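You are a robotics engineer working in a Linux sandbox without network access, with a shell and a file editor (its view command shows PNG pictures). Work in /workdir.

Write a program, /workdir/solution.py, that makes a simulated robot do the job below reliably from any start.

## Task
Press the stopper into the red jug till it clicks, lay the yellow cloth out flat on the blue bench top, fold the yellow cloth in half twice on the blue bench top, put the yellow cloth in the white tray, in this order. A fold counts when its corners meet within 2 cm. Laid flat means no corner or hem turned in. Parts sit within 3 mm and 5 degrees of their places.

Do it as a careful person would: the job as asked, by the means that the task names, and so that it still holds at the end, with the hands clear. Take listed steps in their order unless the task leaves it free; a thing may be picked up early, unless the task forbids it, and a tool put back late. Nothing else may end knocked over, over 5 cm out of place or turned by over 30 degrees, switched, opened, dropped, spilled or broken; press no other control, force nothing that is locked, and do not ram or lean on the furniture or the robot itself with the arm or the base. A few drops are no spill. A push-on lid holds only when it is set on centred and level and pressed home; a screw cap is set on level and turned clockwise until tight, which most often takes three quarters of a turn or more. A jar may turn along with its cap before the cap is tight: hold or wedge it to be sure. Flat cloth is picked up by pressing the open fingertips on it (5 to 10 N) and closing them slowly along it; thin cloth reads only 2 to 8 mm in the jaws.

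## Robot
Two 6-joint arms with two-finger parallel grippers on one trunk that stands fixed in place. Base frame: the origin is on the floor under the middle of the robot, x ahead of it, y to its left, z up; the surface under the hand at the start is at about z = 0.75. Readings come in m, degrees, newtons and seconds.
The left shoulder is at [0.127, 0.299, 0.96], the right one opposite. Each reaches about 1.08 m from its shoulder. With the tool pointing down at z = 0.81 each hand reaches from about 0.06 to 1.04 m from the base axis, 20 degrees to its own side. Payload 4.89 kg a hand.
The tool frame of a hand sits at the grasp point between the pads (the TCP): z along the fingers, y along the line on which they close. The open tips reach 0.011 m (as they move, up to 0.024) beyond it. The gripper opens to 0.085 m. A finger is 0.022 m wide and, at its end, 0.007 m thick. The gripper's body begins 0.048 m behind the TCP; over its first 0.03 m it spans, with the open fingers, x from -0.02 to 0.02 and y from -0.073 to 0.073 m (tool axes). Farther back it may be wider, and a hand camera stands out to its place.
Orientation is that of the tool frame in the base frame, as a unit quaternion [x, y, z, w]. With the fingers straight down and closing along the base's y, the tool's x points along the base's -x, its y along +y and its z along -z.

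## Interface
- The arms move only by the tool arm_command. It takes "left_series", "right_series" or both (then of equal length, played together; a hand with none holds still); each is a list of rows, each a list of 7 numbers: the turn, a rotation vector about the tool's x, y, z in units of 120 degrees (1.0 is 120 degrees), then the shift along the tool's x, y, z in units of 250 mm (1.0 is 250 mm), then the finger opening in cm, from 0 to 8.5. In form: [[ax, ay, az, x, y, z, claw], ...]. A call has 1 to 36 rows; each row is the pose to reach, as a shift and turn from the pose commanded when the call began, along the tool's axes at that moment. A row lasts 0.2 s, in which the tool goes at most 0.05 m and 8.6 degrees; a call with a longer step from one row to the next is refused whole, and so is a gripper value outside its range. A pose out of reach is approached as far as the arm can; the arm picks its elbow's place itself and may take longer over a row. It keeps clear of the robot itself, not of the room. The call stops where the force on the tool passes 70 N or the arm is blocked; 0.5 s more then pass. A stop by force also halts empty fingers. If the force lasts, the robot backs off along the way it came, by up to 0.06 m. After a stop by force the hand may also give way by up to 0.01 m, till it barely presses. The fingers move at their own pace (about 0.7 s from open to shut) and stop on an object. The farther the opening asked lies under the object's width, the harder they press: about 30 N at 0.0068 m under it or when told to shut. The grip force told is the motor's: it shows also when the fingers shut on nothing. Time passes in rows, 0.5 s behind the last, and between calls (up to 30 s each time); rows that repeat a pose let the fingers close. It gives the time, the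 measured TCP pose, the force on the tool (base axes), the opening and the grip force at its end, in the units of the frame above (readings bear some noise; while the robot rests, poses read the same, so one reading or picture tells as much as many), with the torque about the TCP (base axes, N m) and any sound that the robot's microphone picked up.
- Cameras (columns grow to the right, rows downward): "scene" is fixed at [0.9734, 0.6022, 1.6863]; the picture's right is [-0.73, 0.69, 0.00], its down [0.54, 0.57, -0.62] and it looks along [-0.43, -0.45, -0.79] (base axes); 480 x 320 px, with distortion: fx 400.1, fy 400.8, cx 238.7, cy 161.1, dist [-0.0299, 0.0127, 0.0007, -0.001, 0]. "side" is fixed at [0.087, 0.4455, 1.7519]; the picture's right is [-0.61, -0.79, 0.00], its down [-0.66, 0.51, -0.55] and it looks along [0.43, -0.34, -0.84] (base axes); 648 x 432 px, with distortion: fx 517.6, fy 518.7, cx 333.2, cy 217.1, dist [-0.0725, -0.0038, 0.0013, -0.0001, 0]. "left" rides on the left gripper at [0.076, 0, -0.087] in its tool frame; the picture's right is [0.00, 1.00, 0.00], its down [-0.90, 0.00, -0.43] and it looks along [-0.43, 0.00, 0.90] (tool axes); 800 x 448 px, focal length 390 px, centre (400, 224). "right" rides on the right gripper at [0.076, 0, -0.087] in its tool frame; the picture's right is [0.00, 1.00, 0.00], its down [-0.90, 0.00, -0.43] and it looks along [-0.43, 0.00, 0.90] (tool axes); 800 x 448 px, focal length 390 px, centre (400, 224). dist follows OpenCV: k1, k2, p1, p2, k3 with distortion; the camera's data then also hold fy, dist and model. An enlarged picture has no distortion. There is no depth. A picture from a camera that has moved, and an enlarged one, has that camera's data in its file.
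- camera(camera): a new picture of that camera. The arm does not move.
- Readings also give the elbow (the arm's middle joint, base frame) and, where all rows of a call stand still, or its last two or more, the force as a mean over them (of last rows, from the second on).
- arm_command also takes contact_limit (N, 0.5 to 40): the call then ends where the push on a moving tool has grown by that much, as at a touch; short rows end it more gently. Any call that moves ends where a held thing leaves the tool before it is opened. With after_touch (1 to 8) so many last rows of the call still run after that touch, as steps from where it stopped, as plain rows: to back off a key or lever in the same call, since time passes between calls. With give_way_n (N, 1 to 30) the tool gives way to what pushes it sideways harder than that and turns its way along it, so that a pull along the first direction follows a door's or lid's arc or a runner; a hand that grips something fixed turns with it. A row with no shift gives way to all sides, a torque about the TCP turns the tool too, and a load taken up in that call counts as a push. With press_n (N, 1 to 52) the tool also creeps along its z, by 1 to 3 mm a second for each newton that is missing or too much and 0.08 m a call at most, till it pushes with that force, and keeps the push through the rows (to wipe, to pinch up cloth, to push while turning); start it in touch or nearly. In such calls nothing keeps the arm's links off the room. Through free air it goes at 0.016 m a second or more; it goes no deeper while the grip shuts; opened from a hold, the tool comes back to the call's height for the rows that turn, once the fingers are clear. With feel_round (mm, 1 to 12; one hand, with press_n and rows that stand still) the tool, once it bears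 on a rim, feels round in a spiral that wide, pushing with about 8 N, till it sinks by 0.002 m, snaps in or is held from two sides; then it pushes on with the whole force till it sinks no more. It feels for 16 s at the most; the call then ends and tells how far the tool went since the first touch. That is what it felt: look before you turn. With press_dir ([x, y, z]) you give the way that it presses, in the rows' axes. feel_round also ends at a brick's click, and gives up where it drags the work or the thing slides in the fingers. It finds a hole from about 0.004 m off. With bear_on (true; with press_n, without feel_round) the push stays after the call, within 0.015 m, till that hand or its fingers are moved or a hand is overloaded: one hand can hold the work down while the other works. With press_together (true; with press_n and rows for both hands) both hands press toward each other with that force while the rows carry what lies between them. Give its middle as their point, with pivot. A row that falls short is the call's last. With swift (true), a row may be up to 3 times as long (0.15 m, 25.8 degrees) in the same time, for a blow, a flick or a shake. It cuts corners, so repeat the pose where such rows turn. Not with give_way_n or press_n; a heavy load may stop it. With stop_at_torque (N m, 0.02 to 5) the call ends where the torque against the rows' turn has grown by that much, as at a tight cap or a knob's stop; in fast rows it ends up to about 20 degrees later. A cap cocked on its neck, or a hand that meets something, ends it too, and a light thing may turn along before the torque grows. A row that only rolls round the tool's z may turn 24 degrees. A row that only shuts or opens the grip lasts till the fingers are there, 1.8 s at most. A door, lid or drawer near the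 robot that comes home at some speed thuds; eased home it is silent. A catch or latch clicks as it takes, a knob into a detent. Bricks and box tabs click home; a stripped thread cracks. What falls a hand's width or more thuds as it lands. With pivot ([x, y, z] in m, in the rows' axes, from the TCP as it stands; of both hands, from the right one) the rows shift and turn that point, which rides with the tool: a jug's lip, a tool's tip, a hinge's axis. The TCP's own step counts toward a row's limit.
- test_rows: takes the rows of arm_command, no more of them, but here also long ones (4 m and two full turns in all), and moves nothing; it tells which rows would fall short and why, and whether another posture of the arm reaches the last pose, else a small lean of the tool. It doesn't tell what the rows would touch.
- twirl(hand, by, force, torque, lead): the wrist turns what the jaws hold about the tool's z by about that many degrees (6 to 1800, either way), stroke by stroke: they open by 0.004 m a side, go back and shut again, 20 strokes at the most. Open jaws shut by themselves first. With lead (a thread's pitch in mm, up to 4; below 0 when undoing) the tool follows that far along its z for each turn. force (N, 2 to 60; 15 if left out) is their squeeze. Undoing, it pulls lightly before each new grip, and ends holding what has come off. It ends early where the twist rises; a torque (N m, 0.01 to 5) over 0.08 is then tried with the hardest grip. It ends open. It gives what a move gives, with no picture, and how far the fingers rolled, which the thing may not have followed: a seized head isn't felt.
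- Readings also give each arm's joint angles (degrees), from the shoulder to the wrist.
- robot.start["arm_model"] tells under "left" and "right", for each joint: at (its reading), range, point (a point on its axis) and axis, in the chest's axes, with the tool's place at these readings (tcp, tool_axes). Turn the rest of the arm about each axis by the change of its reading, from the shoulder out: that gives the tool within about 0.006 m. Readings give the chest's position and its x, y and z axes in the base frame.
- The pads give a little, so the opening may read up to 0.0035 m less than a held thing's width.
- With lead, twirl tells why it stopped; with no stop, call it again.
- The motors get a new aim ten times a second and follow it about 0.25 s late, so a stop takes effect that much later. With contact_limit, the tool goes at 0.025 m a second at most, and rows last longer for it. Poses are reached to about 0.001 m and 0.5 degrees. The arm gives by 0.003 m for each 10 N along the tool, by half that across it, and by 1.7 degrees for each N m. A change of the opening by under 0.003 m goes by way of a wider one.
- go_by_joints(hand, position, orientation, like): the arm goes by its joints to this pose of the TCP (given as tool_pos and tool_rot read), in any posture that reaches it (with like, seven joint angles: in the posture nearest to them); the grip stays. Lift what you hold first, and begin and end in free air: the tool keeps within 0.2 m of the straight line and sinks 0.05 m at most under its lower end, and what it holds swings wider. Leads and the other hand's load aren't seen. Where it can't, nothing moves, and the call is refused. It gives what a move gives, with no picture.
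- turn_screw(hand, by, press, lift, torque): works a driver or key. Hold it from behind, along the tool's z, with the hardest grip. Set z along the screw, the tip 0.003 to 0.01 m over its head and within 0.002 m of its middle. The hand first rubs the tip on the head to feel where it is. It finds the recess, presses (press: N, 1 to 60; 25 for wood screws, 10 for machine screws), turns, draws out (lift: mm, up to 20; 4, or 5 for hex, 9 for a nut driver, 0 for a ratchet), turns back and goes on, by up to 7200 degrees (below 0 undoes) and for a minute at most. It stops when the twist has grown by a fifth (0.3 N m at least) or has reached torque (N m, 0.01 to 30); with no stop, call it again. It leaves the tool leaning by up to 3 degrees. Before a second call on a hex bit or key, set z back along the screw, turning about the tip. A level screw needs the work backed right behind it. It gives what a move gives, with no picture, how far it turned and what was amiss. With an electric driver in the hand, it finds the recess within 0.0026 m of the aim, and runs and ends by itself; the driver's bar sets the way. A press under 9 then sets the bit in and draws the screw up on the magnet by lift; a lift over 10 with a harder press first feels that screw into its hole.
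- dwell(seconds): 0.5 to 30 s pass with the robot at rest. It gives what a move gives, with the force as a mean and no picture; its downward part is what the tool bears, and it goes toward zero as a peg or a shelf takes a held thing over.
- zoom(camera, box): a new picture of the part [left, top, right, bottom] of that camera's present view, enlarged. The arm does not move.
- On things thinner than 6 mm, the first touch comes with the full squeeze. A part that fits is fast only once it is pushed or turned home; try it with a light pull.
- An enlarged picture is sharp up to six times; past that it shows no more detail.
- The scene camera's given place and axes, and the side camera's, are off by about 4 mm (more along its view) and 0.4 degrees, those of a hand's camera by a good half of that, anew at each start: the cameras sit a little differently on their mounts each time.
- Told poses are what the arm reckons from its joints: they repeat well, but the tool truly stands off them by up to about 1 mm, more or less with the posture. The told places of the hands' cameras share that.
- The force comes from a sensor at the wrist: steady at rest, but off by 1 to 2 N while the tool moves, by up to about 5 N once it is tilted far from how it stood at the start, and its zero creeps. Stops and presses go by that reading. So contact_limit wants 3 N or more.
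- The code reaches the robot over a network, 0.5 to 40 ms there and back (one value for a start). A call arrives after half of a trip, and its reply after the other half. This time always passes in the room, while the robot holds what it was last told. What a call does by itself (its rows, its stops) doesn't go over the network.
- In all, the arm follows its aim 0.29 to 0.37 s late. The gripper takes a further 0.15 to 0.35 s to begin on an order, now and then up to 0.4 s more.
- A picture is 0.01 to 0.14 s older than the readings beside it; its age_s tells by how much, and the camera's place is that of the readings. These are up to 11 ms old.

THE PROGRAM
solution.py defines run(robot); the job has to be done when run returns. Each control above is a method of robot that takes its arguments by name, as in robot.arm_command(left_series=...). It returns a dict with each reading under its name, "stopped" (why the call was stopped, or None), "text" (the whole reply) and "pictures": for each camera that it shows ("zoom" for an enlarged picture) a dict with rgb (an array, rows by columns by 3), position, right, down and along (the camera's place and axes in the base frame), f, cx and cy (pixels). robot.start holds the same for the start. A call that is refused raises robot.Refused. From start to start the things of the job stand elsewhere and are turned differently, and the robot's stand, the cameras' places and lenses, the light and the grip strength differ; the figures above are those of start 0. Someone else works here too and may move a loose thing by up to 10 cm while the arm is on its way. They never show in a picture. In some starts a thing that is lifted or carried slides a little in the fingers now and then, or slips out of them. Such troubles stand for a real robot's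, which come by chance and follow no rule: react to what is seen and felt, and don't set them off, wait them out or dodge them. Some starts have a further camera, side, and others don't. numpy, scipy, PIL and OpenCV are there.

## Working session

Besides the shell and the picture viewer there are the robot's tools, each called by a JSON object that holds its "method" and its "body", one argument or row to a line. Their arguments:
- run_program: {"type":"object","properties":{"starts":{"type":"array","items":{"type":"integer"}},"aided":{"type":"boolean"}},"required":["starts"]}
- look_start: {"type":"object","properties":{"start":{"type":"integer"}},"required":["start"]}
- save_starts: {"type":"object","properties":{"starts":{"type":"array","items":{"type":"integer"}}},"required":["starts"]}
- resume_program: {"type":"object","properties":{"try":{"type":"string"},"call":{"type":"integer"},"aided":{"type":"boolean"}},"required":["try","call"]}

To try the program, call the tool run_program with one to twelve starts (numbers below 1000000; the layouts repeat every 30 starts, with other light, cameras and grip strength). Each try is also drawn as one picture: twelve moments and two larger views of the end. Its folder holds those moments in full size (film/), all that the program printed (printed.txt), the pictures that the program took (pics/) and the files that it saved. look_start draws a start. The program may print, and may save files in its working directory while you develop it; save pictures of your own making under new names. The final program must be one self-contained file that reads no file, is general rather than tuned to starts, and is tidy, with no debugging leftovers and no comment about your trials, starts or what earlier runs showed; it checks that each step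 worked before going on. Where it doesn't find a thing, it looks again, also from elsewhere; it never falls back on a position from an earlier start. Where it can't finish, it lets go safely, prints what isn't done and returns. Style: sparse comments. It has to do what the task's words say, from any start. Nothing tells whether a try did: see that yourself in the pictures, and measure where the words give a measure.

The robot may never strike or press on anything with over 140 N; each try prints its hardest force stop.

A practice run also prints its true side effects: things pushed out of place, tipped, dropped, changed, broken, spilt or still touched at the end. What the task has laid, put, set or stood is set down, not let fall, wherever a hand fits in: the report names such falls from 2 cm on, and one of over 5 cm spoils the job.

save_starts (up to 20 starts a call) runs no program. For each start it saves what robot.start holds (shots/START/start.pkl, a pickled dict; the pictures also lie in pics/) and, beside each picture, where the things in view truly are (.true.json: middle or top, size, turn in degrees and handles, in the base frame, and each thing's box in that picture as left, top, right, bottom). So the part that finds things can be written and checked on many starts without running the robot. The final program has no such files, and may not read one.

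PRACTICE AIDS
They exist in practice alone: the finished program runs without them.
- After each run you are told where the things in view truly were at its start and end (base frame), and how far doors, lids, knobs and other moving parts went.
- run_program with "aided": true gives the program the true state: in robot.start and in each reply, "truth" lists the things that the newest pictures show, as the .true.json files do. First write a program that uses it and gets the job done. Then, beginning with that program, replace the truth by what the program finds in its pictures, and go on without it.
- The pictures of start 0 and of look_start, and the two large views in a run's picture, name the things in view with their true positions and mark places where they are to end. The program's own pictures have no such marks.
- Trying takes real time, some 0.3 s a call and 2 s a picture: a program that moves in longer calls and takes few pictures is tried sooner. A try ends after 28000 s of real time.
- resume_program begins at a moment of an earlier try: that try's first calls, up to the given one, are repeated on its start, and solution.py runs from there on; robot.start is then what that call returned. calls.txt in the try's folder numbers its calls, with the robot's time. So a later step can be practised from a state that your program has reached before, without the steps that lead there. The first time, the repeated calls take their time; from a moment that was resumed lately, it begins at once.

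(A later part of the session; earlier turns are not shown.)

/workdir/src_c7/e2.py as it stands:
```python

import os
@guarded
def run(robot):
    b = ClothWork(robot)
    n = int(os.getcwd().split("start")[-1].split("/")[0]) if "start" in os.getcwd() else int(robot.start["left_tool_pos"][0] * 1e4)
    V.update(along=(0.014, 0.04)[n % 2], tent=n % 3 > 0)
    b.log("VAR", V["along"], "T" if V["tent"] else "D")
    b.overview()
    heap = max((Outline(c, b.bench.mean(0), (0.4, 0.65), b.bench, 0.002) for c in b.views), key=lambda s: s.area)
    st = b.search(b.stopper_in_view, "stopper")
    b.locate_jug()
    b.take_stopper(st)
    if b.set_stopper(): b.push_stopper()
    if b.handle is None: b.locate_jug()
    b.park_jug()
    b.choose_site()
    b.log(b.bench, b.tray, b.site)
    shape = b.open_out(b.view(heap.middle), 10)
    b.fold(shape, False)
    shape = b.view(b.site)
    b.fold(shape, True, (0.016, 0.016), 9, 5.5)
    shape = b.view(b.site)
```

```bash
cd /workdir && cat src/flat.py src/shape.py
```

```text
class Spreading(ClothHands):
    """Gets the cloth flat: hangs it from its corners till it is roughly open, then tidies it on the bench."""

    def __init__(self, robot):
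        super().__init__(robot)
        self.chance = np.random.default_rng(0)
        self.hints, self.trailing = [], None

    def trail(self, shape):
        """Lifts the cloth by one tip and draws it out along the bench."""
        rated = {i: -0.3 for i in np.flatnonzero(shape.angle(0.03) < 178)[::15]}
        rated.update({i: shape.cornerness(i) for i in shape.tips()})
        order = sorted(rated, key=lambda i: rated[i] + self.chance.uniform(0, 0.2), reverse=True)
        for i, hand in ((i, h) for i in order for h in HANDS):
            inward, side = shape.inward(i), SIGN[hand]
            grip = dict(edge=shape.points[i], xy=shape.points[i] + 0.033 * inward, yaw=self.best_yaw(hand, inward))
            end = self.within_reach(hand, at(self.site + [-0.02, -0.13 * side], TOUCH_Z + 0.06), 0)
            start = self.within_reach(hand, at(end[:2] + [0, 0.45 if hand == "left" else -0.3], 1.19), 0)
            legs = [{hand: (self.within_reach(hand, at(grip["xy"], 1.1), grip["yaw"]),)}, {hand: (start, 0)},
                    {hand: (at(end, TOUCH_Z + 0.006),), "step": 0.03}]
            other = HANDS[hand == "left"]
            way = self.route({other: self.aside(other), **self.hover({hand: grip})}, self.lower({hand: grip}) + legs)
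            if way:
                break
        else:
            return False
        self.log("trail", hand, grip["xy"], rated[i])
        self.go(*way)
        if not self.pinch({hand: grip}):
            return False
        self.carry(*legs)
        self.release([hand])
        self.hints, self.trailing, self.cloth = [(end[:2], rated[i])], np.array([0.0, side]), self.site
        return True

    def pairs(self, shape, doubt):
        """Pairs of outline points, the likeliest neighbouring corners first."""
        tips = shape.tips()
        rated = {i: -0.1 for i in np.flatnonzero(shape.angle(0.03) < 178)[::12] if not shape.cut[i]}
        rated.update({i: shape.cornerness(i) for i in tips})
        if len(tips):
            for xy, sure in self.hints:
                i = min(tips, key=lambda i: norm(shape.points[i] - xy))
                if norm(shape.points[i] - xy) < 0.06:
                    rated[i] = 0.7 * max(rated[i], sure)
            if self.trailing is not None:
                i = max(tips, key=lambda i: shape.points[i] @ self.trailing)
                rated[i] = max(rated[i], 0.7)
        pairs = []
        luck = {i: self.chance.uniform(0, doubt) for i in rated}
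        for i, j in ((i, j) for i in rated for j in rated if i < j):
            d = norm(shape.points[i] - shape.points[j])
            fresh = 0 if self.trailing is None else ((shape.points[i] + shape.points[j]) / 2 - shape.middle) @ self.trailing
            if 0.15 < d < 0.48:
                fit = 4 * max(SIDE - 0.02 - d, 0) + min(30 * max(d - SIDE - 0.02, 0), 1.5)
                pairs.append((rated[i] + rated[j] + rated[i] * rated[j] - fit + luck[i] + luck[j]
                              + fresh * (8 if shape.area > 0.7 * SIDE ** 2 else 2), i, j))
        return [(i, j, rated[i], rated[j]) if shape.points[i, 1] > shape.points[j, 1] else (j, i, rated[j], rated[i])
                for _, i, j in sorted(pairs, reverse=True)]

    def spread(self, shape, doubt):
        """Hangs the cloth from two corners and lays it down so that the held hem is not turned over."""
        for i, j, *sure in self.pairs(shape, doubt)[:30]:
            line = unit(shape.points[i] - shape.points[j])
            grips = {"left": shape.grip(i, -line), "right": shape.grip(j, line)}
            turn = wrap(90 - bearing(grips["left"]["xy"] - grips["right"]["xy"]))
            lies = 0
            for h, g in grips.items():
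                g["twist"] = wrap(-turn - bearing(g["axis"]), 180) * (1 if "hem" in g else 0.5)
                g["yaw"] = self.best_yaw(h, g["axis"], turn + g["twist"])
                lies += turned(g["axis"], turn)[0] * (2 if "hem" in g else 1)
            way = -AHEAD if lies > 0 else AHEAD
            rise, lay, width = self.drape(grips, self.site + 0.025 * way, heading(90), way, SIDE - CELL)
            if self.can_drape(grips, rise, lay(width)):
                break
        else:
            return False
        self.log("spread", way, shape.points[i], shape.points[j], np.round(sure, 2), ["hem" in g for g in grips.values()])
        if not self.pinch(grips):
            return False
        self.carry(*rise)
        taut = self.stretch(0.44) - 0.008
        legs = lay(taut, max(0, self.tray_side + 0.08 + taut / 2 - self.site[1]))
        self.carry(*(legs if self.safe(self.plan(legs)) else lay(width)), step=0.03)
        self.hints = [(self.pos(h)[:2] + 0.03 * way, c) for h, c in zip(HANDS, sure)]
        self.trailing, self.cloth = -way, self.site
        self.log("laid", [(self.gap(h), self.now[h + "_gripper_force"]) for h in grips])
        self.release(HANDS)
        return True

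    def smooth(self, shape, way, length=0.065):
        """Presses on the two corners that lie this way and slides the cloth along, which draws out what is tucked under behind."""
        side = max(shape.sides(), key=lambda s: s.out @ way)
        along = turned(side.out, 90) * np.sign(side.out[0])
        middle = side.middle - 0.045 * side.out
        radius = min(shape.reach(middle, along), shape.reach(middle, -along)) - 0.03
        self.log("smooth", side.out, radius)
        return radius > 0.07 and self.slide([(middle, bearing(along)), (middle + length * side.out, bearing(along))], radius)

    def swivel(self, shape, turn, goal):
        """Turns the cloth on the bench and brings its middle to the goal."""
        middle = shape.quad().mean(0)
        for line in 90 - turn / 2 + np.array([0, 15, -15]):
            radius = min(shape.reach(middle, heading(line)), shape.reach(middle, -heading(line)), 0.18) - 0.035
            if radius > 0.07 and self.slide([(middle, line), (goal, line + turn)], radius):
                self.cloth = goal
                return True
        return False

    def comb(self, shape, side, over=0.1):
        """Slides this side out over the bench's front edge and back, so that what is tucked under it falls open."""
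        along = turned(side.out, -90)
        middle, line = side.middle - (over + 0.05) * side.out, bearing(along)
        middle = middle + along * (shape.reach(middle, along) - shape.reach(middle, -along)) / 2
        radius = min(shape.reach(middle, along) - 0.035, 0.13)
        ready = np.array([self.edge + over + 0.09, self.site[1]])
        stations = [(middle, line), (ready, 90), (ready - [0.14, 0], 90), (ready + [0.035, 0], 90)]
        self.log("comb", side.out, radius)
        if radius > 0.07 and self.slide(stations, radius):
            self.cloth = ready + [0.035, 0]
            return True
        return False

    def sweep(self, corner, outward):
        """Skims a fingertip out over this corner, just above the cloth, to turn down what stands up."""
        for hand in HANDS[::1 if corner[1] > self.site[1] else -1]:
            other, z = HANDS[hand == "left"], TOUCH_Z + 0.003
            start, end = corner - 0.085 * outward, corner + 0.015 * outward
            legs = [{hand: (at(start, z),), "step": 0.012}, {hand: (at(end, z),), "step": 0.01}, {hand: (at(end, z + 0.05),)}]
            way = self.route({hand: (at(start, z + 0.05), self.best_yaw(hand, outward), 0.0), other: self.aside(other)}, legs)
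            if way:
                self.log("sweep", corner)
                self.go(*way)
                self.go(*legs)
                return

    def is_flat(self, shape):
        sides = shape.sides()
        self.log("flat?", *(f"{bearing(s.out):.0f}:{s.length * 1000:.0f}/{s.ragged * 1000:.0f}/{s.missing * 1000:.0f}" for s in sides))
        return shape.whole and all(s.length > SIDE - 0.015 and s.ragged < 0.009 and s.missing < 0.012 for s in sides)

    def tidy(self, shape):
        """Works on the worst side, one after another; the cloth's outline once it is flat, else None."""
        wound, combed, swept = 0.0, [], []
        if self.trailing is not None and self.trailing[0] and self.smooth(shape, self.trailing):
            shape = self.see_cloth()
        for _ in range(12):
            if self.is_flat(shape):
                return shape
            if shape.area < 0.6 * SIDE ** 2:
                return None
            sides = shape.sides()

            def times(done, out):
                return sum(abs(wrap(bearing(out) - wound - d)) < 40 for d in done)

            def worth(k):
                s = sides[k]
                flaw = max(s.ragged, s.missing, sides[(k + 1) % 4].missing) + 0.5 * max(SIDE - 0.008 - sides[k - 1].length, 0)
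                return flaw * 0.3 ** times(combed, s.out) * (1 - 0.001 * abs(wrap(180 - bearing(s.out))))

            bad = [(s.start, unit(s.out + sides[k - 1].out)) for k, s in enumerate(sides)
                   if s.missing > 0.012 and times(combed, s.out) + times(combed, sides[k - 1].out)]
            bad = [(corner, out) for corner, out in bad if not times(swept, out)]
            side = sides[max(range(4), key=worth)]
            turn = wrap(180 - bearing(side.out))
            if bad:
                swept.append(bearing(bad[0][1]) - wound)
                self.sweep(*bad[0])
            elif times(combed, side.out) > 1:
                return None
            elif abs(turn) > 40:
                self.log("swivel", turn)
                turn = np.clip(turn, -90, 90)
                wound += turn * self.swivel(shape, turn, np.array([max(self.edge + 0.21, 0.6), self.site[1]]))
            else:
                combed.append(bearing(side.out) - wound)
                wound += turn * self.comb(shape, side)
            self.hints, self.trailing = [], None
            shape = self.see_cloth()
        return None

    def lay_flat(self, tries=25):
        best, doubt = 0, 0.1
        for _ in range(tries):
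            try:
                shape = self.see_cloth()
                if shape.area > 0.68 * SIDE ** 2:
                    shape = self.tidy(shape)
                    if shape:
                        return shape
                    shape, best = self.see_cloth(), 0
                doubt = 0.1 if shape.area > best + 0.05 * SIDE ** 2 else min(doubt + 0.2, 0.9)
                best = max(0.95 * best, shape.area)
                heaped = shape.area < 0.4 * SIDE ** 2 and (self.trailing is None or doubt > 0.6 and self.trailing[0])
                if heaped and self.trail(shape) or self.spread(shape, doubt):
                    continue
                self.log("no spread")
                if shape.area < 0.5 * SIDE ** 2 and doubt > 0.4:
                    self.trail(self.see_cloth())
            except Unsafe as e:
                self.log("UNSAFE", e)
                self.let_go()
        raise Failed("the cloth could not be laid flat")

    def let_go(self):
        """Lowers what the hands hold onto the bench and draws them back."""
        hands = [h for h in self.holding(HANDS) if self.claw[h] < 1]
        if hands:
            self.play(self.plan([{h: (at(self.pos(h), TOUCH_Z + 0.02), self.attitude(h)[0]) for h in hands}], 0.03), contact_limit=10)
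        self.play(self.plan([{h: (None, None, max(self.claw[h], JAWS)) for h in HANDS},
                             {h: (at(self.pos(h), max(self.pos(h)[2], TOUCH_Z + 0.08)),) for h in HANDS}], 0.03))


SIDE = 0.335
CELL = 0.028


Side = namedtuple("Side", "start middle out length ragged missing")


class Outline:
    """The cloth's outline on the bench, counter-clockwise in steps of 2 mm."""

    STEP = 0.002

    def __init__(self, cams, middle, half, bench, res=0.001, z=BENCH_Z + 0.002):
        m = self.map = Map(cams, middle, half, res, z)
        field = m.seen & inside(m.xy, bench, -0.03)
        core = largest(opened((m.yellow > 0.3) & field, int(0.005 / res) | 1))
        near = cv2.distanceTransform((~core).astype(np.uint8), cv2.DIST_L2, 3) * res < 0.014
        warm = (m.rgb[..., 0] - m.rgb[..., 2]) / (m.light + 8) > 0.17
        jug = opened((m.red > 0.45) & (m.yellow < 0.1), int(0.013 / res) | 1)
        warm &= ~ndimage.binary_dilation(jug, iterations=int(0.003 / res)) & inside(m.xy, bench, 0.004)
        self.mask = ndimage.binary_fill_holes(largest(opened(core | (warm & near & field), 3)))
        self.area = self.mask.sum() * res ** 2
        self.found = self.area > 0.0015
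        if not self.found:
            return
        rim = max(cv2.findContours(self.mask.astype(np.uint8), cv2.RETR_EXTERNAL, cv2.CHAIN_APPROX_NONE)[0], key=len)[:, 0, ::-1]
        if cv2.contourArea(np.ascontiguousarray(rim), True) < 0:
            rim = rim[::-1]
        line = ndimage.gaussian_filter1d(m.place(rim), 1.5, axis=0, mode="wrap")
        run = np.r_[0, np.cumsum(norm(np.diff(line, axis=0)))]
        marks = np.arange(0, run[-1], self.STEP)
        self.points = np.stack([np.interp(marks, run, line[:, k]) for k in (0, 1)], 1)
        hidden = cv2.distanceTransform(np.pad(m.seen, 1).astype(np.uint8), cv2.DIST_L2, 3)[1:-1, 1:-1] * res
        self.cut = ndimage.map_coordinates(hidden, m.cell(self.points).T, order=0) < 0.004
        self.whole = not self.cut.any()
        self.middle = m.xy[self.mask].mean(0)

    def arms(self, length):
        k = int(round(length / self.STEP))
        return np.roll(self.points, -k, 0) - self.points, np.roll(self.points, k, 0) - self.points

    def angle(self, length):
        a, b = self.arms(length)
        return np.degrees(np.arctan2(a[:, 0] * b[:, 1] - a[:, 1] * b[:, 0], (a * b).sum(1))) % 360

    def inward(self, i, length=0.024):
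        a, _ = self.arms(length)
        return turned(unit(a[i]), self.angle(length)[i] / 2)

    def covers(self, xy):
        return ndimage.map_coordinates(self.mask.astype(np.uint8), self.map.cell(np.atleast_2d(xy)).T, order=0) > 0

    def stretch(self, i, first, last):
        return self.points[np.arange(i + first, i + last, 1 if last > first else -1) % len(self.points)]

    def tips(self):
        """Indices of the convex corners."""
        sharp = (self.angle(0.012) + self.angle(0.024)) / 2
        peak = (sharp == ndimage.minimum_filter1d(sharp, 17, mode="wrap")) & (sharp < 150)
        return np.flatnonzero(peak & (ndimage.maximum_filter1d(self.cut, 9, mode="wrap") == 0))

    def hems(self, i, length=0.04):
        """Lines fitted to both sides of a tip: where they meet, their directions and how rough they are."""
        lines = []
        for sign in (1, -1):
            p = self.stretch(i, 3 * sign, int(length / self.STEP) * sign)
            _, s, axes = np.linalg.svd(p - p.mean(0), full_matrices=False)
            lines.append((p.mean(0), axes[0] * np.sign(axes[0] @ (p[-1] - p[0])), s[1] / np.sqrt(len(p))))
        (p, a, ra), (q, b, rb) = lines
        t = np.linalg.lstsq(np.c_[a, -b], q - p, rcond=0.05)[0]
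        return p + t[0] * a, a, b, max(ra, rb)

    def cornerness(self, i):
        """How much a tip looks like one of the cloth's own corners, 0 to 1."""
        meet, a, b, rough = self.hems(i, 0.026)
        spread = bearing(b) - bearing(a)
        off = spread % 360 - 88
        blunt = norm(self.stretch(i, -4, 5) - meet).min()
        return float(np.exp(-(off / (16 if off > 0 else 30)) ** 2 - (max(blunt - 0.002, 0) / 0.002) ** 2 - (rough / 0.0012) ** 2))

    def grip(self, i, toward, corner=False):
        """Where to pinch by this point of the outline: across the hem that runs toward the other hand."""
        if corner or self.cornerness(i) > 0.3:
            meet, a, b, _ = self.hems(i, 0.045)
            hem, across = (a, turned(a, 90)) if a @ toward > b @ toward else (b, turned(b, -90))
            if norm(meet - self.points[i]) > 0.005:
                meet = self.points[i]
            return dict(edge=meet, hem=hem, axis=across, xy=meet + CELL * across + 0.014 * hem)
        return dict(edge=self.points[i], axis=self.inward(i), xy=self.points[i] + 0.03 * self.inward(i))

    def nearest(self, xy):
        return self.points[norm(self.points - xy).argmin()]

    def quad(self):
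        """The four corners of the rectangle that the outline comes nearest to, each side fitted by itself."""
        box = cv2.boxPoints(cv2.minAreaRect(self.points.astype(np.float32))).astype(float)
        if cv2.contourArea(box.astype(np.float32), True) < 0:
            box = box[::-1]
        ends = [norm(self.points - c).argmin() for c in box]
        lines = []
        for i, j in zip(ends, np.roll(ends, -1)):
            n = max((j - i) % len(self.points), 8)
            p = self.stretch(i, n // 8, n - n // 8)
            vx, vy, x, y = cv2.fitLine(p.astype(np.float32), cv2.DIST_L1, 0, 1e-4, 1e-3).ravel()
            lines.append((np.array([x, y]), np.array([vx, vy])))
        corners = []
        for (p, a), (q, b) in zip(lines[-1:] + lines, lines):
            corners.append(p + a * np.linalg.lstsq(np.c_[a, -b], q - p, rcond=0.05)[0][0])
        return np.array(corners, float)

    def sides(self):
        """For each side of the quad: how far the outline strays from it, and how far it keeps from its first corner."""
        q, sides = self.quad(), []
        for a, b in zip(q, np.roll(q, -1, 0)):
            gaps = [norm(self.points - a - (b - a) * t).min() for t in np.linspace(0, 1, 21)]
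            sides.append(Side(a, (a + b) / 2, turned(unit(b - a), -90), norm(b - a), max(gaps[2:-2]), gaps[0]))
        return sides

    def reach(self, xy, way):
        """How far the cloth goes on from this point."""
        run = np.arange(0, 0.4, self.STEP)
        return run[self.covers(xy + run[:, None] * way).argmin()]

    def bias(self):
        """The diagonal along which the cloth gives more: it runs through the corner where the dark hems meet."""
        m, q = self.map, self.quad()
        orange = (m.rgb[..., 0] - m.rgb[..., 1]) / (m.rgb[..., 0] + 8)
        dark = []
        for a, b in zip(q, np.roll(q, -1, 0)):
            line, inward = np.linspace(a, b, 40)[2:-2], turned(unit(b - a), 90)
            tint = [np.median(ndimage.map_coordinates(orange, m.cell(line + d * inward).T, order=1)) for d in (0.003, 0.005, 0.007, 0.025)]
            dark.append(max(tint[:3]) - tint[3])
        k = max(range(4), key=lambda k: min(dark[k - 1], dark[k]) + norm(q[k] - q[k - 2]))
        return unit(q[k] - q[k - 2])
```

```bash
cd /workdir && cat src/jug.py src/see.py src/dbg.py src/e2.py mk.sh
```

```text
class Bench(Body):
    """Finds the things on the bench."""

    def __init__(self, robot):
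        super().__init__(robot)
        self.views = []
        self.lens_error = np.zeros(2)

    def aside(self, hand):
        y = 0.5 if hand == "left" else max(self.bench[0, 1] + 0.15, -0.48)
        return np.array([0.46, y, JUG_TOP + 0.11]), (0, 0, 0), 8.5

    def survey(self, ahead=0.64, left=0.0):
        goals = {"left": (np.array([ahead, 0.27 + left, 1.2]), (0, -22), None),
                 "right": (np.array([ahead, -0.14 + min(left, 0) / 2, 1.2]), (0, -22), 8.5)}
        self.travel({h: (self.within_reach(h, p, a), a, c) for h, (p, a, c) in goals.items()})
        self.views = [self.look(h) for h in HANDS]
        return self.views

    def search(self, find, what):
        """Looks from one place after another till find makes something of the pictures."""
        for place in (None, (0.64, 0), (0.52, 0.13), (0.76, 0.1), (0.52, -0.12), (0.76, -0.1)):
            try:
                views = self.views if place is None else self.survey(*place)
            except Unsafe:
                continue
            for cam in views:
                found = find(cam)
                if found is not None:
                    return found
        raise Failed(f"the {what} was not found")

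    def overview(self):
        first = [Cam(self.robot.start["pictures"][h], 8.5) for h in HANDS]
        self.bench = self.search(lambda cam: find_bench(first + self.views), "blue bench top")
        self.bench[1, 0] = max(self.bench[1, 0], self.bench[0, 0] + BENCH_DEPTH)

        def tray(cam):
            found = find_tray(cam, self.bench)
            return found if found is not None and found[1].min() > 0.08 else None

        self.tray = self.search(tray, "white tray")


class JugWork(Bench):
    HAND = "left"

    def __init__(self, robot):
        super().__init__(robot)
        self.stoppered = False
        self.home = None

    def free_yaw(self, xy, z, claw, prefer=0.0):
        """The yaw nearest to the preferred one that leaves the most room at this place."""
        arm, options = self.arms[self.HAND], []
        for yaw in np.arange(-135, 136, 15.0):
            q = self.solve(self.HAND, at(xy, z), yaw)
            if q is not None:
                options.append((min(self.room(arm.spheres(q, claw)), 0.035) - 0.00005 * abs(yaw - prefer), yaw))
        if not options:
            raise Failed("the stopper is out of reach")
        return max(options)[1]

    def seen_at(self, xy):
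        return xy - turned(self.lens_error, self.attitude(self.HAND)[0])

    def neck_from(self, xy, yaw):
        """Looks down on the jug: the picture and the neck's place in it. Notes whether the stopper sits there."""
        self.travel({self.HAND: (at(xy, JUG_TOP + 0.08), yaw, 8.5), "right": self.aside("right")})
        cam = self.look(self.HAND)
        mouth = find_mouth(cam, xy)
        knob, score = find_knob(cam, xy)
        self.stoppered = mouth is None and score > 0.55
        self.log("neck", mouth, knob, score)
        return cam, knob if self.stoppered else mouth

    def locate_jug(self):
        """Looks at the neck from two opposite sides, which also tells how the camera sits."""
        def red(cam):
            return max(filter(None, (find_red(c, self.bench) for c in self.views)), key=lambda f: f[1], default=None)

        for _ in range(4):
            guess = self.search(red, "red jug")[0]
            self.views, self.jug, self.handle = [], guess, None
            first, neck = self.neck_from(guess, -90)
            if neck is not None and norm(neck - guess) > 0.035:
                first, neck = self.neck_from(neck, -90)
            if neck is None:
                continue
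            second, again = self.neck_from(2 * neck - self.pos(self.HAND)[:2], 90)
            if again is not None and norm(again - neck) < 0.016:
                self.jug = (neck + again) / 2
                self.lens_error = turned((again - neck) / 2, -90)
                self.handle = find_handle([first, second], self.jug)
                return
        raise Failed("the jug's mouth was not found")

    def check_jug(self):
        """Ends above the jug, lined up with its handle, and sure of where it stands."""
        for _ in range(3):
            if self.handle is not None:
                neck = self.neck_from(self.jug, wrap(self.handle, 180))[1]
                if neck is not None and norm(self.seen_at(neck) - self.jug) < 0.008:
                    self.jug = self.seen_at(neck)
                    return
            self.views = []
            self.locate_jug()
        raise Failed("the jug was not found again")

    def stopper_in_view(self, cam):
        xy, score = find_stopper(cam, self.bench.mean(0), (self.bench[1] - self.bench[0]) / 2, self.bench)
        return xy if score > 0.82 and (self.jug is None or norm(xy - self.jug) > 0.05) else None

    def take_stopper(self, xy):
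        hand, grip_z = self.HAND, BENCH_Z + STOPPER_H + 0.001
        for _ in range(6):
            if xy is None:
                self.views = []
                xy = self.search(self.stopper_in_view, "stopper")
            yaw = self.free_yaw(xy, grip_z, 7.5, self.attitude(hand)[0])
            self.travel({hand: (at(xy, BENCH_Z + 0.12), yaw, 7.5)})
            found, score = find_stopper(self.look(hand), xy, 0.12, self.bench)
            if score < 0.8:
                xy = None
                continue
            moved, xy = norm(found - xy) > 0.02, self.seen_at(found)
            if moved:
                continue
            self.go({hand: (at(xy, grip_z + 0.04),)}, {hand: (at(xy, grip_z),), "step": 0.014})
            self.move(hand, claw=3.8)
            if abs(self.gap(hand) - 2 * STOPPER_R) < 0.005:
                return
            self.go({hand: (None, None, 7.5)}, {hand: (at(xy, BENCH_Z + 0.12),)})
        raise Failed("the stopper could not be picked up")

    def set_stopper(self):
        """Sets the held stopper into the mouth; False if it was lost on the way."""
        hand = self.HAND
        seat = self.pos(hand)[2] - BENCH_Z + MOUTH_Z - 0.004
        self.move(hand, at(self.pos(hand), seat + 0.08))
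        for _ in range(5):
            if self.gap(hand) > 2 * STOPPER_R - 0.006:
                self.move(hand, at(self.jug, seat + 0.08), rest=1, near="jug")
            if self.gap(hand) < 2 * STOPPER_R - 0.006:
                return False
            mouth = find_mouth(self.look(hand), self.jug)
            self.log("mouth", None if mouth is None else self.seen_at(mouth) - self.jug)
            if mouth is None:
                self.views = []
                self.jug, self.handle = self.search(lambda cam: find_red(cam, self.bench), "red jug")[0], None
                continue
            off, self.jug = norm(self.seen_at(mouth) - self.jug), self.seen_at(mouth)
            if off > 0.008:
                self.handle = None
            if off < 0.003:
                break
        else:
            raise Failed("the jug's mouth was not found")
        self.move(hand, at(self.jug, seat + 0.022), rest=1, near="jug")
        self.move(hand, at(self.jug, seat - 0.018), step=0.003, contact_limit=4, near="jug")
        self.log("touch", self.pos(hand)[2] - seat)
        if self.pos(hand)[2] > seat + 0.007:
            self.move(hand, rows=3, press_n=8, feel_round=4, near="jug")
        self.move(hand, claw=6.5, near="jug")
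        self.move(hand, at(self.jug, JUG_TOP + 0.08), near="jug")
        return True

    def push_stopper(self):
        """Presses on the stopper with the shut fingertips; True if it has clicked home."""
        hand = self.HAND
        self.move(hand, at(self.jug, JUG_TOP + 0.045), None, 0.0, rest=3, near="jug")
        self.move(hand, at(self.jug, JUG_TOP + 0.018), step=0.004, contact_limit=4, near="jug")
        if self.force(hand)[2] > 1 or self.now["stopped"]:
            self.move(hand, rows=5, press_n=25, near="jug")
        home = abs(self.pos(hand)[2] - JUG_TOP - 0.025) < 0.0015
        self.log("top", self.pos(hand)[2], self.clicked)
        self.move(hand, at(self.jug, JUG_TOP + 0.08), near="jug")
        return self.clicked or home

    def stopper_jug(self):
        xy = self.search(self.stopper_in_view, "stopper")
        self.locate_jug()
        for _ in range(5):
            if not self.stoppered:
                self.take_stopper(xy)
                xy, self.clicked = None, False
                self.set_stopper()
            self.check_jug()
            if self.stoppered and self.push_stopper():
                return
        raise Failed("the stopper did not click home")

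    def shift_jug(self, goal, handle=None):
        """Carries the jug just above the bench, along its front edge, till it is seen to stand at the goal."""
        hand, grip_z = self.HAND, BENCH_Z + 0.175
        for _ in range(5):
            self.check_jug()
            self.home = self.home or (self.jug, self.handle)
            turn = 0 if handle is None else wrap(handle - self.handle)
            if norm(self.jug - goal) < 0.015 and abs(turn) < 12:
                return
            lane = np.array([self.bench[0, 0] + 0.085, min(self.jug[1], goal[1])])
            lane[0] = min(lane[0], max(self.jug[0], goal[0]))
            way = [lane, goal] if abs(self.jug[1] - goal[1]) > 0.05 else [goal]
            yaw = self.attitude(hand)[0] + turn
            self.move(hand, at(self.jug, grip_z), None, 8.5, step=0.025, near="jug", rest=1)
            self.move(hand, claw=3.0, near="jug")
            self.go({hand: (at(self.jug, grip_z + 0.006),)}, *({hand: (at(xy, grip_z + 0.006), yaw)} for xy in way), step=0.024, near="jug")
            held = not self.now["stopped"] and self.gap(hand) > 0.04
            if held:
                self.move(hand, at(goal, grip_z - 0.004), step=0.003, contact_limit=4, near="jug")
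            self.log("jug down", held, self.pos(hand)[2] - grip_z)
            self.jug, self.handle = self.pos(hand)[:2], self.handle + turn if held else None
            self.go({hand: (None, None, 8.5)}, {hand: (at(self.jug, JUG_TOP + 0.08),)}, near="jug")
        raise Failed("the jug could not be moved")

    def park_jug(self):
        self.shift_jug(np.array([self.bench[0, 0] + 0.065, self.bench[1, 1] - 0.07]))

    def return_jug(self):
        if self.home:
            self.shift_jug(*self.home)


BENCH_Z = 0.75
BENCH_DEPTH = 0.67
MOUTH_Z = BENCH_Z + 0.167
JUG_TOP = BENCH_Z + 0.2
STOPPER_R = 0.024
STOPPER_H = 0.041
TRAY_RIM = BENCH_Z + 0.032


class Map:
    """A picture seen from straight above on a level plane: rows run along x, columns along y."""

    def __init__(self, cams, middle, half, res, z=BENCH_Z):
        half = np.broadcast_to(half, 2)
        self.res, self.z = res, z
        self.origin = np.asarray(middle[:2], float) - half
        self.xy = self.place(np.moveaxis(np.indices(np.round(2 * half / res).astype(int) + 1), 0, -1))
        pts = np.dstack([self.xy, np.full(self.xy.shape[:2], z)])
        self.seen = np.zeros(pts.shape[:2], bool)
        self.rgb = np.zeros(pts.shape, np.float32)
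        cams = cams if isinstance(cams, list) else [cams]
        for cam in cams:
            u, v = np.moveaxis(cam.project(pts).astype(np.float32), -1, 0)
            smooth = cv2.GaussianBlur(cam.rgb.astype(np.float32), (0, 0), 0.7)
            self.rgb[~self.seen] = cv2.remap(smooth, u, v, cv2.INTER_LINEAR, borderMode=cv2.BORDER_REPLICATE)[~self.seen]
            self.seen |= cam.shows(u, v) & ((pts - cam.pos) @ cam.R[2] > 0.02)
        r, g, b = np.moveaxis(self.rgb, -1, 0)
        self.light = self.rgb.max(-1)
        top = self.light + 8
        self.blue = blueness(self.rgb) / cams[0].bench_blue
        self.red = (r - np.maximum(g, b)) / top
        self.yellow = (np.minimum(r, 1.25 * g) - np.maximum(b, 1.6 * (g - r))) / top * (g < 1.25 * r)

    def place(self, cell):
        return self.origin + np.asarray(cell) * self.res

    def cell(self, xy):
        return (np.asarray(xy)[..., :2] - self.origin) / self.res

    def ring(self, values, inner, outer):
        n = int(np.ceil(outer / self.res)) + 1
        r = np.hypot(*np.mgrid[-n:n + 1, -n:n + 1])
        kernel = np.clip(outer / self.res - r + 0.5, 0, 1) * np.clip(r - inner / self.res + 0.5, 0, 1)
        kernel = (kernel / kernel.sum()).astype(np.float32)
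        weight = cv2.filter2D(self.seen.astype(np.float32), -1, kernel, borderType=cv2.BORDER_CONSTANT)
        total = cv2.filter2D((values * self.seen).astype(np.float32), -1, kernel, borderType=cv2.BORDER_CONSTANT)
        return np.where(weight > 0.8, total / np.maximum(weight, 0.1), np.nan)

    def peak(self, score):
        score = np.nan_to_num(score, nan=-9)
        cell = np.unravel_index(score.argmax(), score.shape)
        return self.place(cell), float(score[cell])


def largest(mask):
    labels, n = ndimage.label(mask)
    return labels == 1 + np.bincount(labels.ravel())[1:].argmax() if n else mask


def opened(mask, cells):
    kernel = cv2.getStructuringElement(cv2.MORPH_ELLIPSE, (cells, cells))
    return cv2.morphologyEx(mask.astype(np.uint8), cv2.MORPH_OPEN, kernel) > 0


def inside(xy, box, margin=0.0):
    return ((xy >= box[0] + margin) & (xy <= box[1] - margin)).all(-1)


def find_bench(cams):
    """The lower and upper corner of the blue top, as far as it is seen."""
    maps = [Map(c, (0.75, 0), (0.65, 0.95), 0.005) for c in cams]
    seen = np.any([m.seen for m in maps], 0)
    blue = largest(opened(np.any([m.seen & (m.blue > 0.62) & (m.light > 25) for m in maps], 0), 3))
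    if blue.sum() < 4000:
        return None
    span = [slice(None), slice(None)]
    for axis in (0, 1, 0, 1):
        cut = tuple(slice(None) if a == axis else span[a] for a in (0, 1))
        count = blue[cut].sum(1 - axis)
        run = np.flatnonzero(largest((count > 0.12 * seen[cut].sum(1 - axis)) & (count > 6)))
        span[axis] = slice(run[0], run[-1] + 1)
    return maps[0].place([[s.start for s in span], [s.stop - 1 for s in span]])


def find_tray(cam, bench):
    """Middle, half size and turn of the tray's rim, and whether all of it is in view."""
    m = Map(cam, bench.mean(0), (bench[1] - bench[0]) / 2 + 0.03, 0.002, TRAY_RIM)
    pale = (m.light - m.rgb.min(-1) < 0.36 * m.light) & (m.blue < 0.55) & m.seen
    if not pale.any():
        return None
    pale &= m.light > 0.4 * np.percentile(m.light[m.seen], 98)
    pale &= inside(cam.pos[:2] + (m.xy - cam.pos[:2]) * (cam.pos[2] - BENCH_Z) / (cam.pos[2] - TRAY_RIM), bench, 0.012)
    pale = largest(opened(ndimage.binary_fill_holes(pale), 7))
    if pale.sum() * m.res ** 2 < 0.015:
        return None
    middle, size, turn = cv2.minAreaRect(np.argwhere(pale).astype(np.float32))
    if abs(wrap(turn, 180)) > 45:
        size = size[::-1]
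    whole = m.seen[ndimage.binary_dilation(pale, iterations=4)].all()
    return m.place(middle), np.array(size) * m.res / 2, wrap(turn, 90), whole


def find_red(cam, bench):
    m = Map(cam, bench.mean(0), (bench[1] - bench[0]) / 2 + 0.08, 0.004, BENCH_Z + 0.13)
    red = largest(opened((m.red > 0.3) & (m.yellow < 0.2) & m.seen, 2))
    return (m.xy[red].mean(0), red.sum() * m.res ** 2) if red.sum() * m.res ** 2 > 0.0007 else None


def find_mouth(cam, near, reach=0.13):
    score = 0
    for half, res in ((reach + 0.03, 0.001), (0.028, 0.00025)):
        m = Map(cam, near, half, res, MOUTH_Z)
        red = np.clip(m.red, 0, 0.5) / 0.5
        if res > 0.0005:
            near, score = m.peak(m.ring(red, 0.016, 0.024) - m.ring(red, 0, 0.014))
        else:
            near, _ = m.peak(m.ring(red, 0.0152, 0.0172) - m.ring(red, 0.0128, 0.0148))
    return near if score > 0.5 else None


def find_knob(cam, near, reach=0.13):
    """The stopper in the jug: a dark, colourless ring with red beside it."""
    score = 0
    for half, res in ((reach + 0.04, 0.002), (0.04, 0.0005)):
        m = Map(cam, near, half, res, JUG_TOP - 0.007)
        colour = np.clip((m.light - m.rgb.min(-1) - 0.12 * m.light - 3) / 14, 0, 1)
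        if res > 0.001:
            red = np.minimum(m.ring((m.red > 0.3) & (m.yellow < 0.2), STOPPER_R, STOPPER_R + 0.014) / 0.08, 1)
            near, score = m.peak(red * (m.ring(colour, STOPPER_R + 0.002, STOPPER_R + 0.008) - m.ring(colour, 0, STOPPER_R - 0.002)))
        else:
            near, _ = m.peak(m.ring(colour, STOPPER_R, STOPPER_R + 0.003) - m.ring(colour, STOPPER_R - 0.003, STOPPER_R))
    return near, score


def find_stopper(cam, near, reach, bench):
    """Where a colourless disc of the stopper's size stands out, and how clearly."""
    score = 0
    for half, res in ((np.asarray(reach) + 0.04, 0.002), (0.04, 0.0005)):
        m = Map(cam, near, half, res, BENCH_Z + 0.034)
        level = np.median(np.r_[m.blue[m.seen & (m.blue > 0.35)], 0.8])
        colour = np.maximum(m.blue / level, np.maximum(m.red, m.yellow) / 0.3)
        colour = np.clip((colour - 0.4) / 0.4, 0, 1) * np.clip(m.light / 45, 0, 1)
        if res > 0.001:
            contrast = m.ring(colour, STOPPER_R + 0.005, STOPPER_R + 0.013) - m.ring(colour, 0, STOPPER_R - 0.002)
            near, score = m.peak(np.where(inside(m.xy, bench), contrast, -1))
        else:
            near, _ = m.peak(m.ring(colour, STOPPER_R, STOPPER_R + 0.003) - m.ring(colour, STOPPER_R - 0.003, STOPPER_R))
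    return near, score


def find_handle(cams, axis):
    """The bearing of the jug's handle, from views on opposite sides."""
    turns = np.arange(0, 360, 2.0)
    total = np.zeros(len(turns))
    for radius, z, weight in ((0.036, 0.175, 1), (0.042, 0.172, 1), (0.05, 0.168, 2), (0.056, 0.162, 2)):
        maps = [Map(c, axis, 0.07, 0.001, BENCH_Z + z) for c in cams]
        red = np.min([np.clip(m.red / 0.4, 0, 1) for m in maps], 0)
        line = ndimage.map_coordinates(red, maps[0].cell(axis + radius * heading(turns).T).T, order=1)
        total += weight * line + (np.roll(line, len(turns) // 2) * 0.5 if weight == 1 else 0)
    return float(turns[ndimage.gaussian_filter1d(total, 5, mode="wrap").argmax()])

import time as _time, pickle as _pickle, json as _json
_T0 = _time.time()
def truth(reply, name):
    for x in reply.get("truth") or []:
        if x["name"] == name: return x
def save(name, cams):
    one = lambda cam: dict(rgb=cam.rgb, position=cam.pos, right=cam.R[0], down=cam.R[1], along=cam.R[2], f=cam.K[0,0], fy=cam.K[1,1], cx=cam.K[0,2], cy=cam.K[1,2], dist=cam.dist, jaws=cam.jaws)
    _pickle.dump([one(c) for c in cams] if isinstance(cams, list) else one(cams), open(name + ".pkl", "wb"))
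np.set_printoptions(precision=4, suppress=True, linewidth=200)
def _log(self, *a):
    with open("log.txt", "a") as f:
        print(f"[{self.now['time']:.1f} {_time.time()-_T0:.0f}s c{self.ncall}]", *a, file=f)
Body.log = _log
Body.ncall = 0
_call = Body.call
def _call2(self, name, **args):
    r = _call(self, name, **args)
    self.ncall += 1
    extra = [l for l in r["text"].split("\n") if not l.startswith(("left_", "right_", "chest", "time", "left joints", "right joints"))]
    with open("log.txt", "a") as f:
        if name in ("camera", "zoom"):
            print(f"      c{self.ncall} {name} {args}", file=f)
        else:
            hs = [h for h in HANDS if h + "_series" in args]
            print(f"      c{self.ncall} t{r['time']:.1f}", {k: v for k, v in args.items() if "series" not in k}, *[f"{h[0]}:{len(args[h+'_series'])} p{self.pos(h)} a{angles(self.rot(h)).round(0)} f{self.force(h)} g{self.gap(h)} {r[h+'_gripper_force']}" for h in hs], [e[:170] for e in extra] or "", file=f)
    if r.get("truth"):
        with open("truth.jsonl", "a") as f: print(_json.dumps(dict(call=self.ncall, name=name, truth=r["truth"])), file=f)
    return r
Body.call = _call2
def guarded(f):
    def run(robot):
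        import traceback
        try: f(robot)
        except Exception:
            open("log.txt", "a").write(traceback.format_exc()); print("EXC")
    return run
def resumed(robot, layout):
    st = _pickle.load(open(f"/workdir/shots/{layout}/start.pkl", "rb"))
    class R:
        start = st
        Refused = robot.Refused
        def __getattr__(self, k): return getattr(robot, k)
    b = Job(R())
    b.now = robot.start
    b.claw = {h: min(round(b.gap(h) * 100, 1), 8.5) if b.gap(h) > 0.01 else 0.0 for h in HANDS}
    return b

def corners(b):
    t = truth(b.now, "yellow cloth")
    return np.array(t["own_corners"]) if t else np.zeros((4, 3))
def _snap(b, name, half=0.2):
    p = (b.pos("left") + b.pos("right")) / 2 - 0.07 * UP if norm(b.pos("left") - b.pos("right")) < 0.4 else min((b.pos(h) for h in HANDS), key=lambda p: p[2]) - 0.05 * UP
    cam = Cam(b.robot.start["pictures"]["scene"]); u, v = cam.project(p); r = cam.K[0, 0] * half / norm(p - cam.pos)
    box = [max(u - r, 0), max(v - r * .8, 0), min(u + r, cam.w), min(v + r * .8, cam.h)]
    if box[2] - box[0] > 20 and box[3] - box[1] > 20: save(f"zoom{b.ncall:03d}{name}", b.zoom("scene", box))
    b.log(name, "spread", spread_mm(b), corners(b).ravel(), [b.pos(h) for h in HANDS], [b.gap(h) for h in HANDS])
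Body.snap = _snap
def setup(robot, layout, jug):
    b = resumed(robot, layout)
    T = {}
    import glob
    for f in glob.glob(f'/workdir/shots/{layout}/pics/*.true.json'):
        for t in _json.load(open(f))['things']: T[t['name']] = t
    c = np.array(T['blue bench top']['top'][:2]); b.bench = np.array([c - [.345, .605], c + [.345, .605]])
    b.tray = (c + [-.13, -.32], np.array([.115, .115]), 0.0, True); b.jug = np.array(jug); b.stoppered = True
    b.choose_site(); b.cloth = b.site
    return b

def spread_mm(b):
    C = corners(b); return round(1000 * norm(C[:, None] - C[None]).max())

def report(b, name, way=None):
    C = corners(b); way = b.spine if way is None else way
    D = C[:, :2] - C[:, :2].mean(0)
    b.log("REP", name, "spread", spread_mm(b), " ".join(f"({-d @ way * 1000:+.0f},{d @ turned(way, 90) * 1000:+.0f},z{(c[2] - .75) * 1000:.0f})" for d, c in zip(D, C)))

def hung(b, name):
    b.look("scene"); C = corners(b); L, R = b.pos("left"), b.pos("right"); u = unit((L - R)[:2]); m = (L + R) / 2
    b.log("REP", name, " ".join(f"({(c - m)[:2] @ turned(u, -90) * 1000:+.0f},{(c - m)[:2] @ u * 1000:+.0f},z{(c[2] - m[2]) * 1000:.0f})" for c in C), f"w{norm(L - R) * 1000:.0f}", b.force("left").round(1))

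def sides_true(b, name):
    C = corners(b); b.log("REP", name, (1000 * norm(C - np.roll(C, -1, 0))).round(), (1000 * C[:, 2] - 750).round(), truth(b.now, "yellow cloth")["lies_open"])

def corner_zooms(b, name, ks=range(4)):
    cam = b.look("left"); C = corners(b); sides_true(b, name)
    for k in ks:
        u, v = cam.project(C[k] + 0.02 * unit(C.mean(0) - C[k])); u, v = np.clip(u, 45, 755), np.clip(v, 36, 412)
        save(f"zoom{b.ncall:03d}{name}c{k}", b.zoom("left", [u - 45, v - 36, u + 45, v + 36]))

@guarded
def run(robot):
    b = Job(robot)
    b.overview()
    b.log("bench", b.bench, b.tray)
    b.stopper_jug()
    b.log("STOPPERED")
    b.park_jug()
    b.log("PARKED")
    try:
        b.do_cloth()
        b.log("STOWED")
    except Failed as e:
        b.log("FAILED", e)
    b.return_jug()
    b.log("DONE")
cd /workdir; cat src/base.py src/see.py src/shape.py src/arm.py src/body.py src/jug.py src/cloth.py src/flat.py src/fold.py "$@" > solution.py; python3 -m py_compile solution.py; date
```

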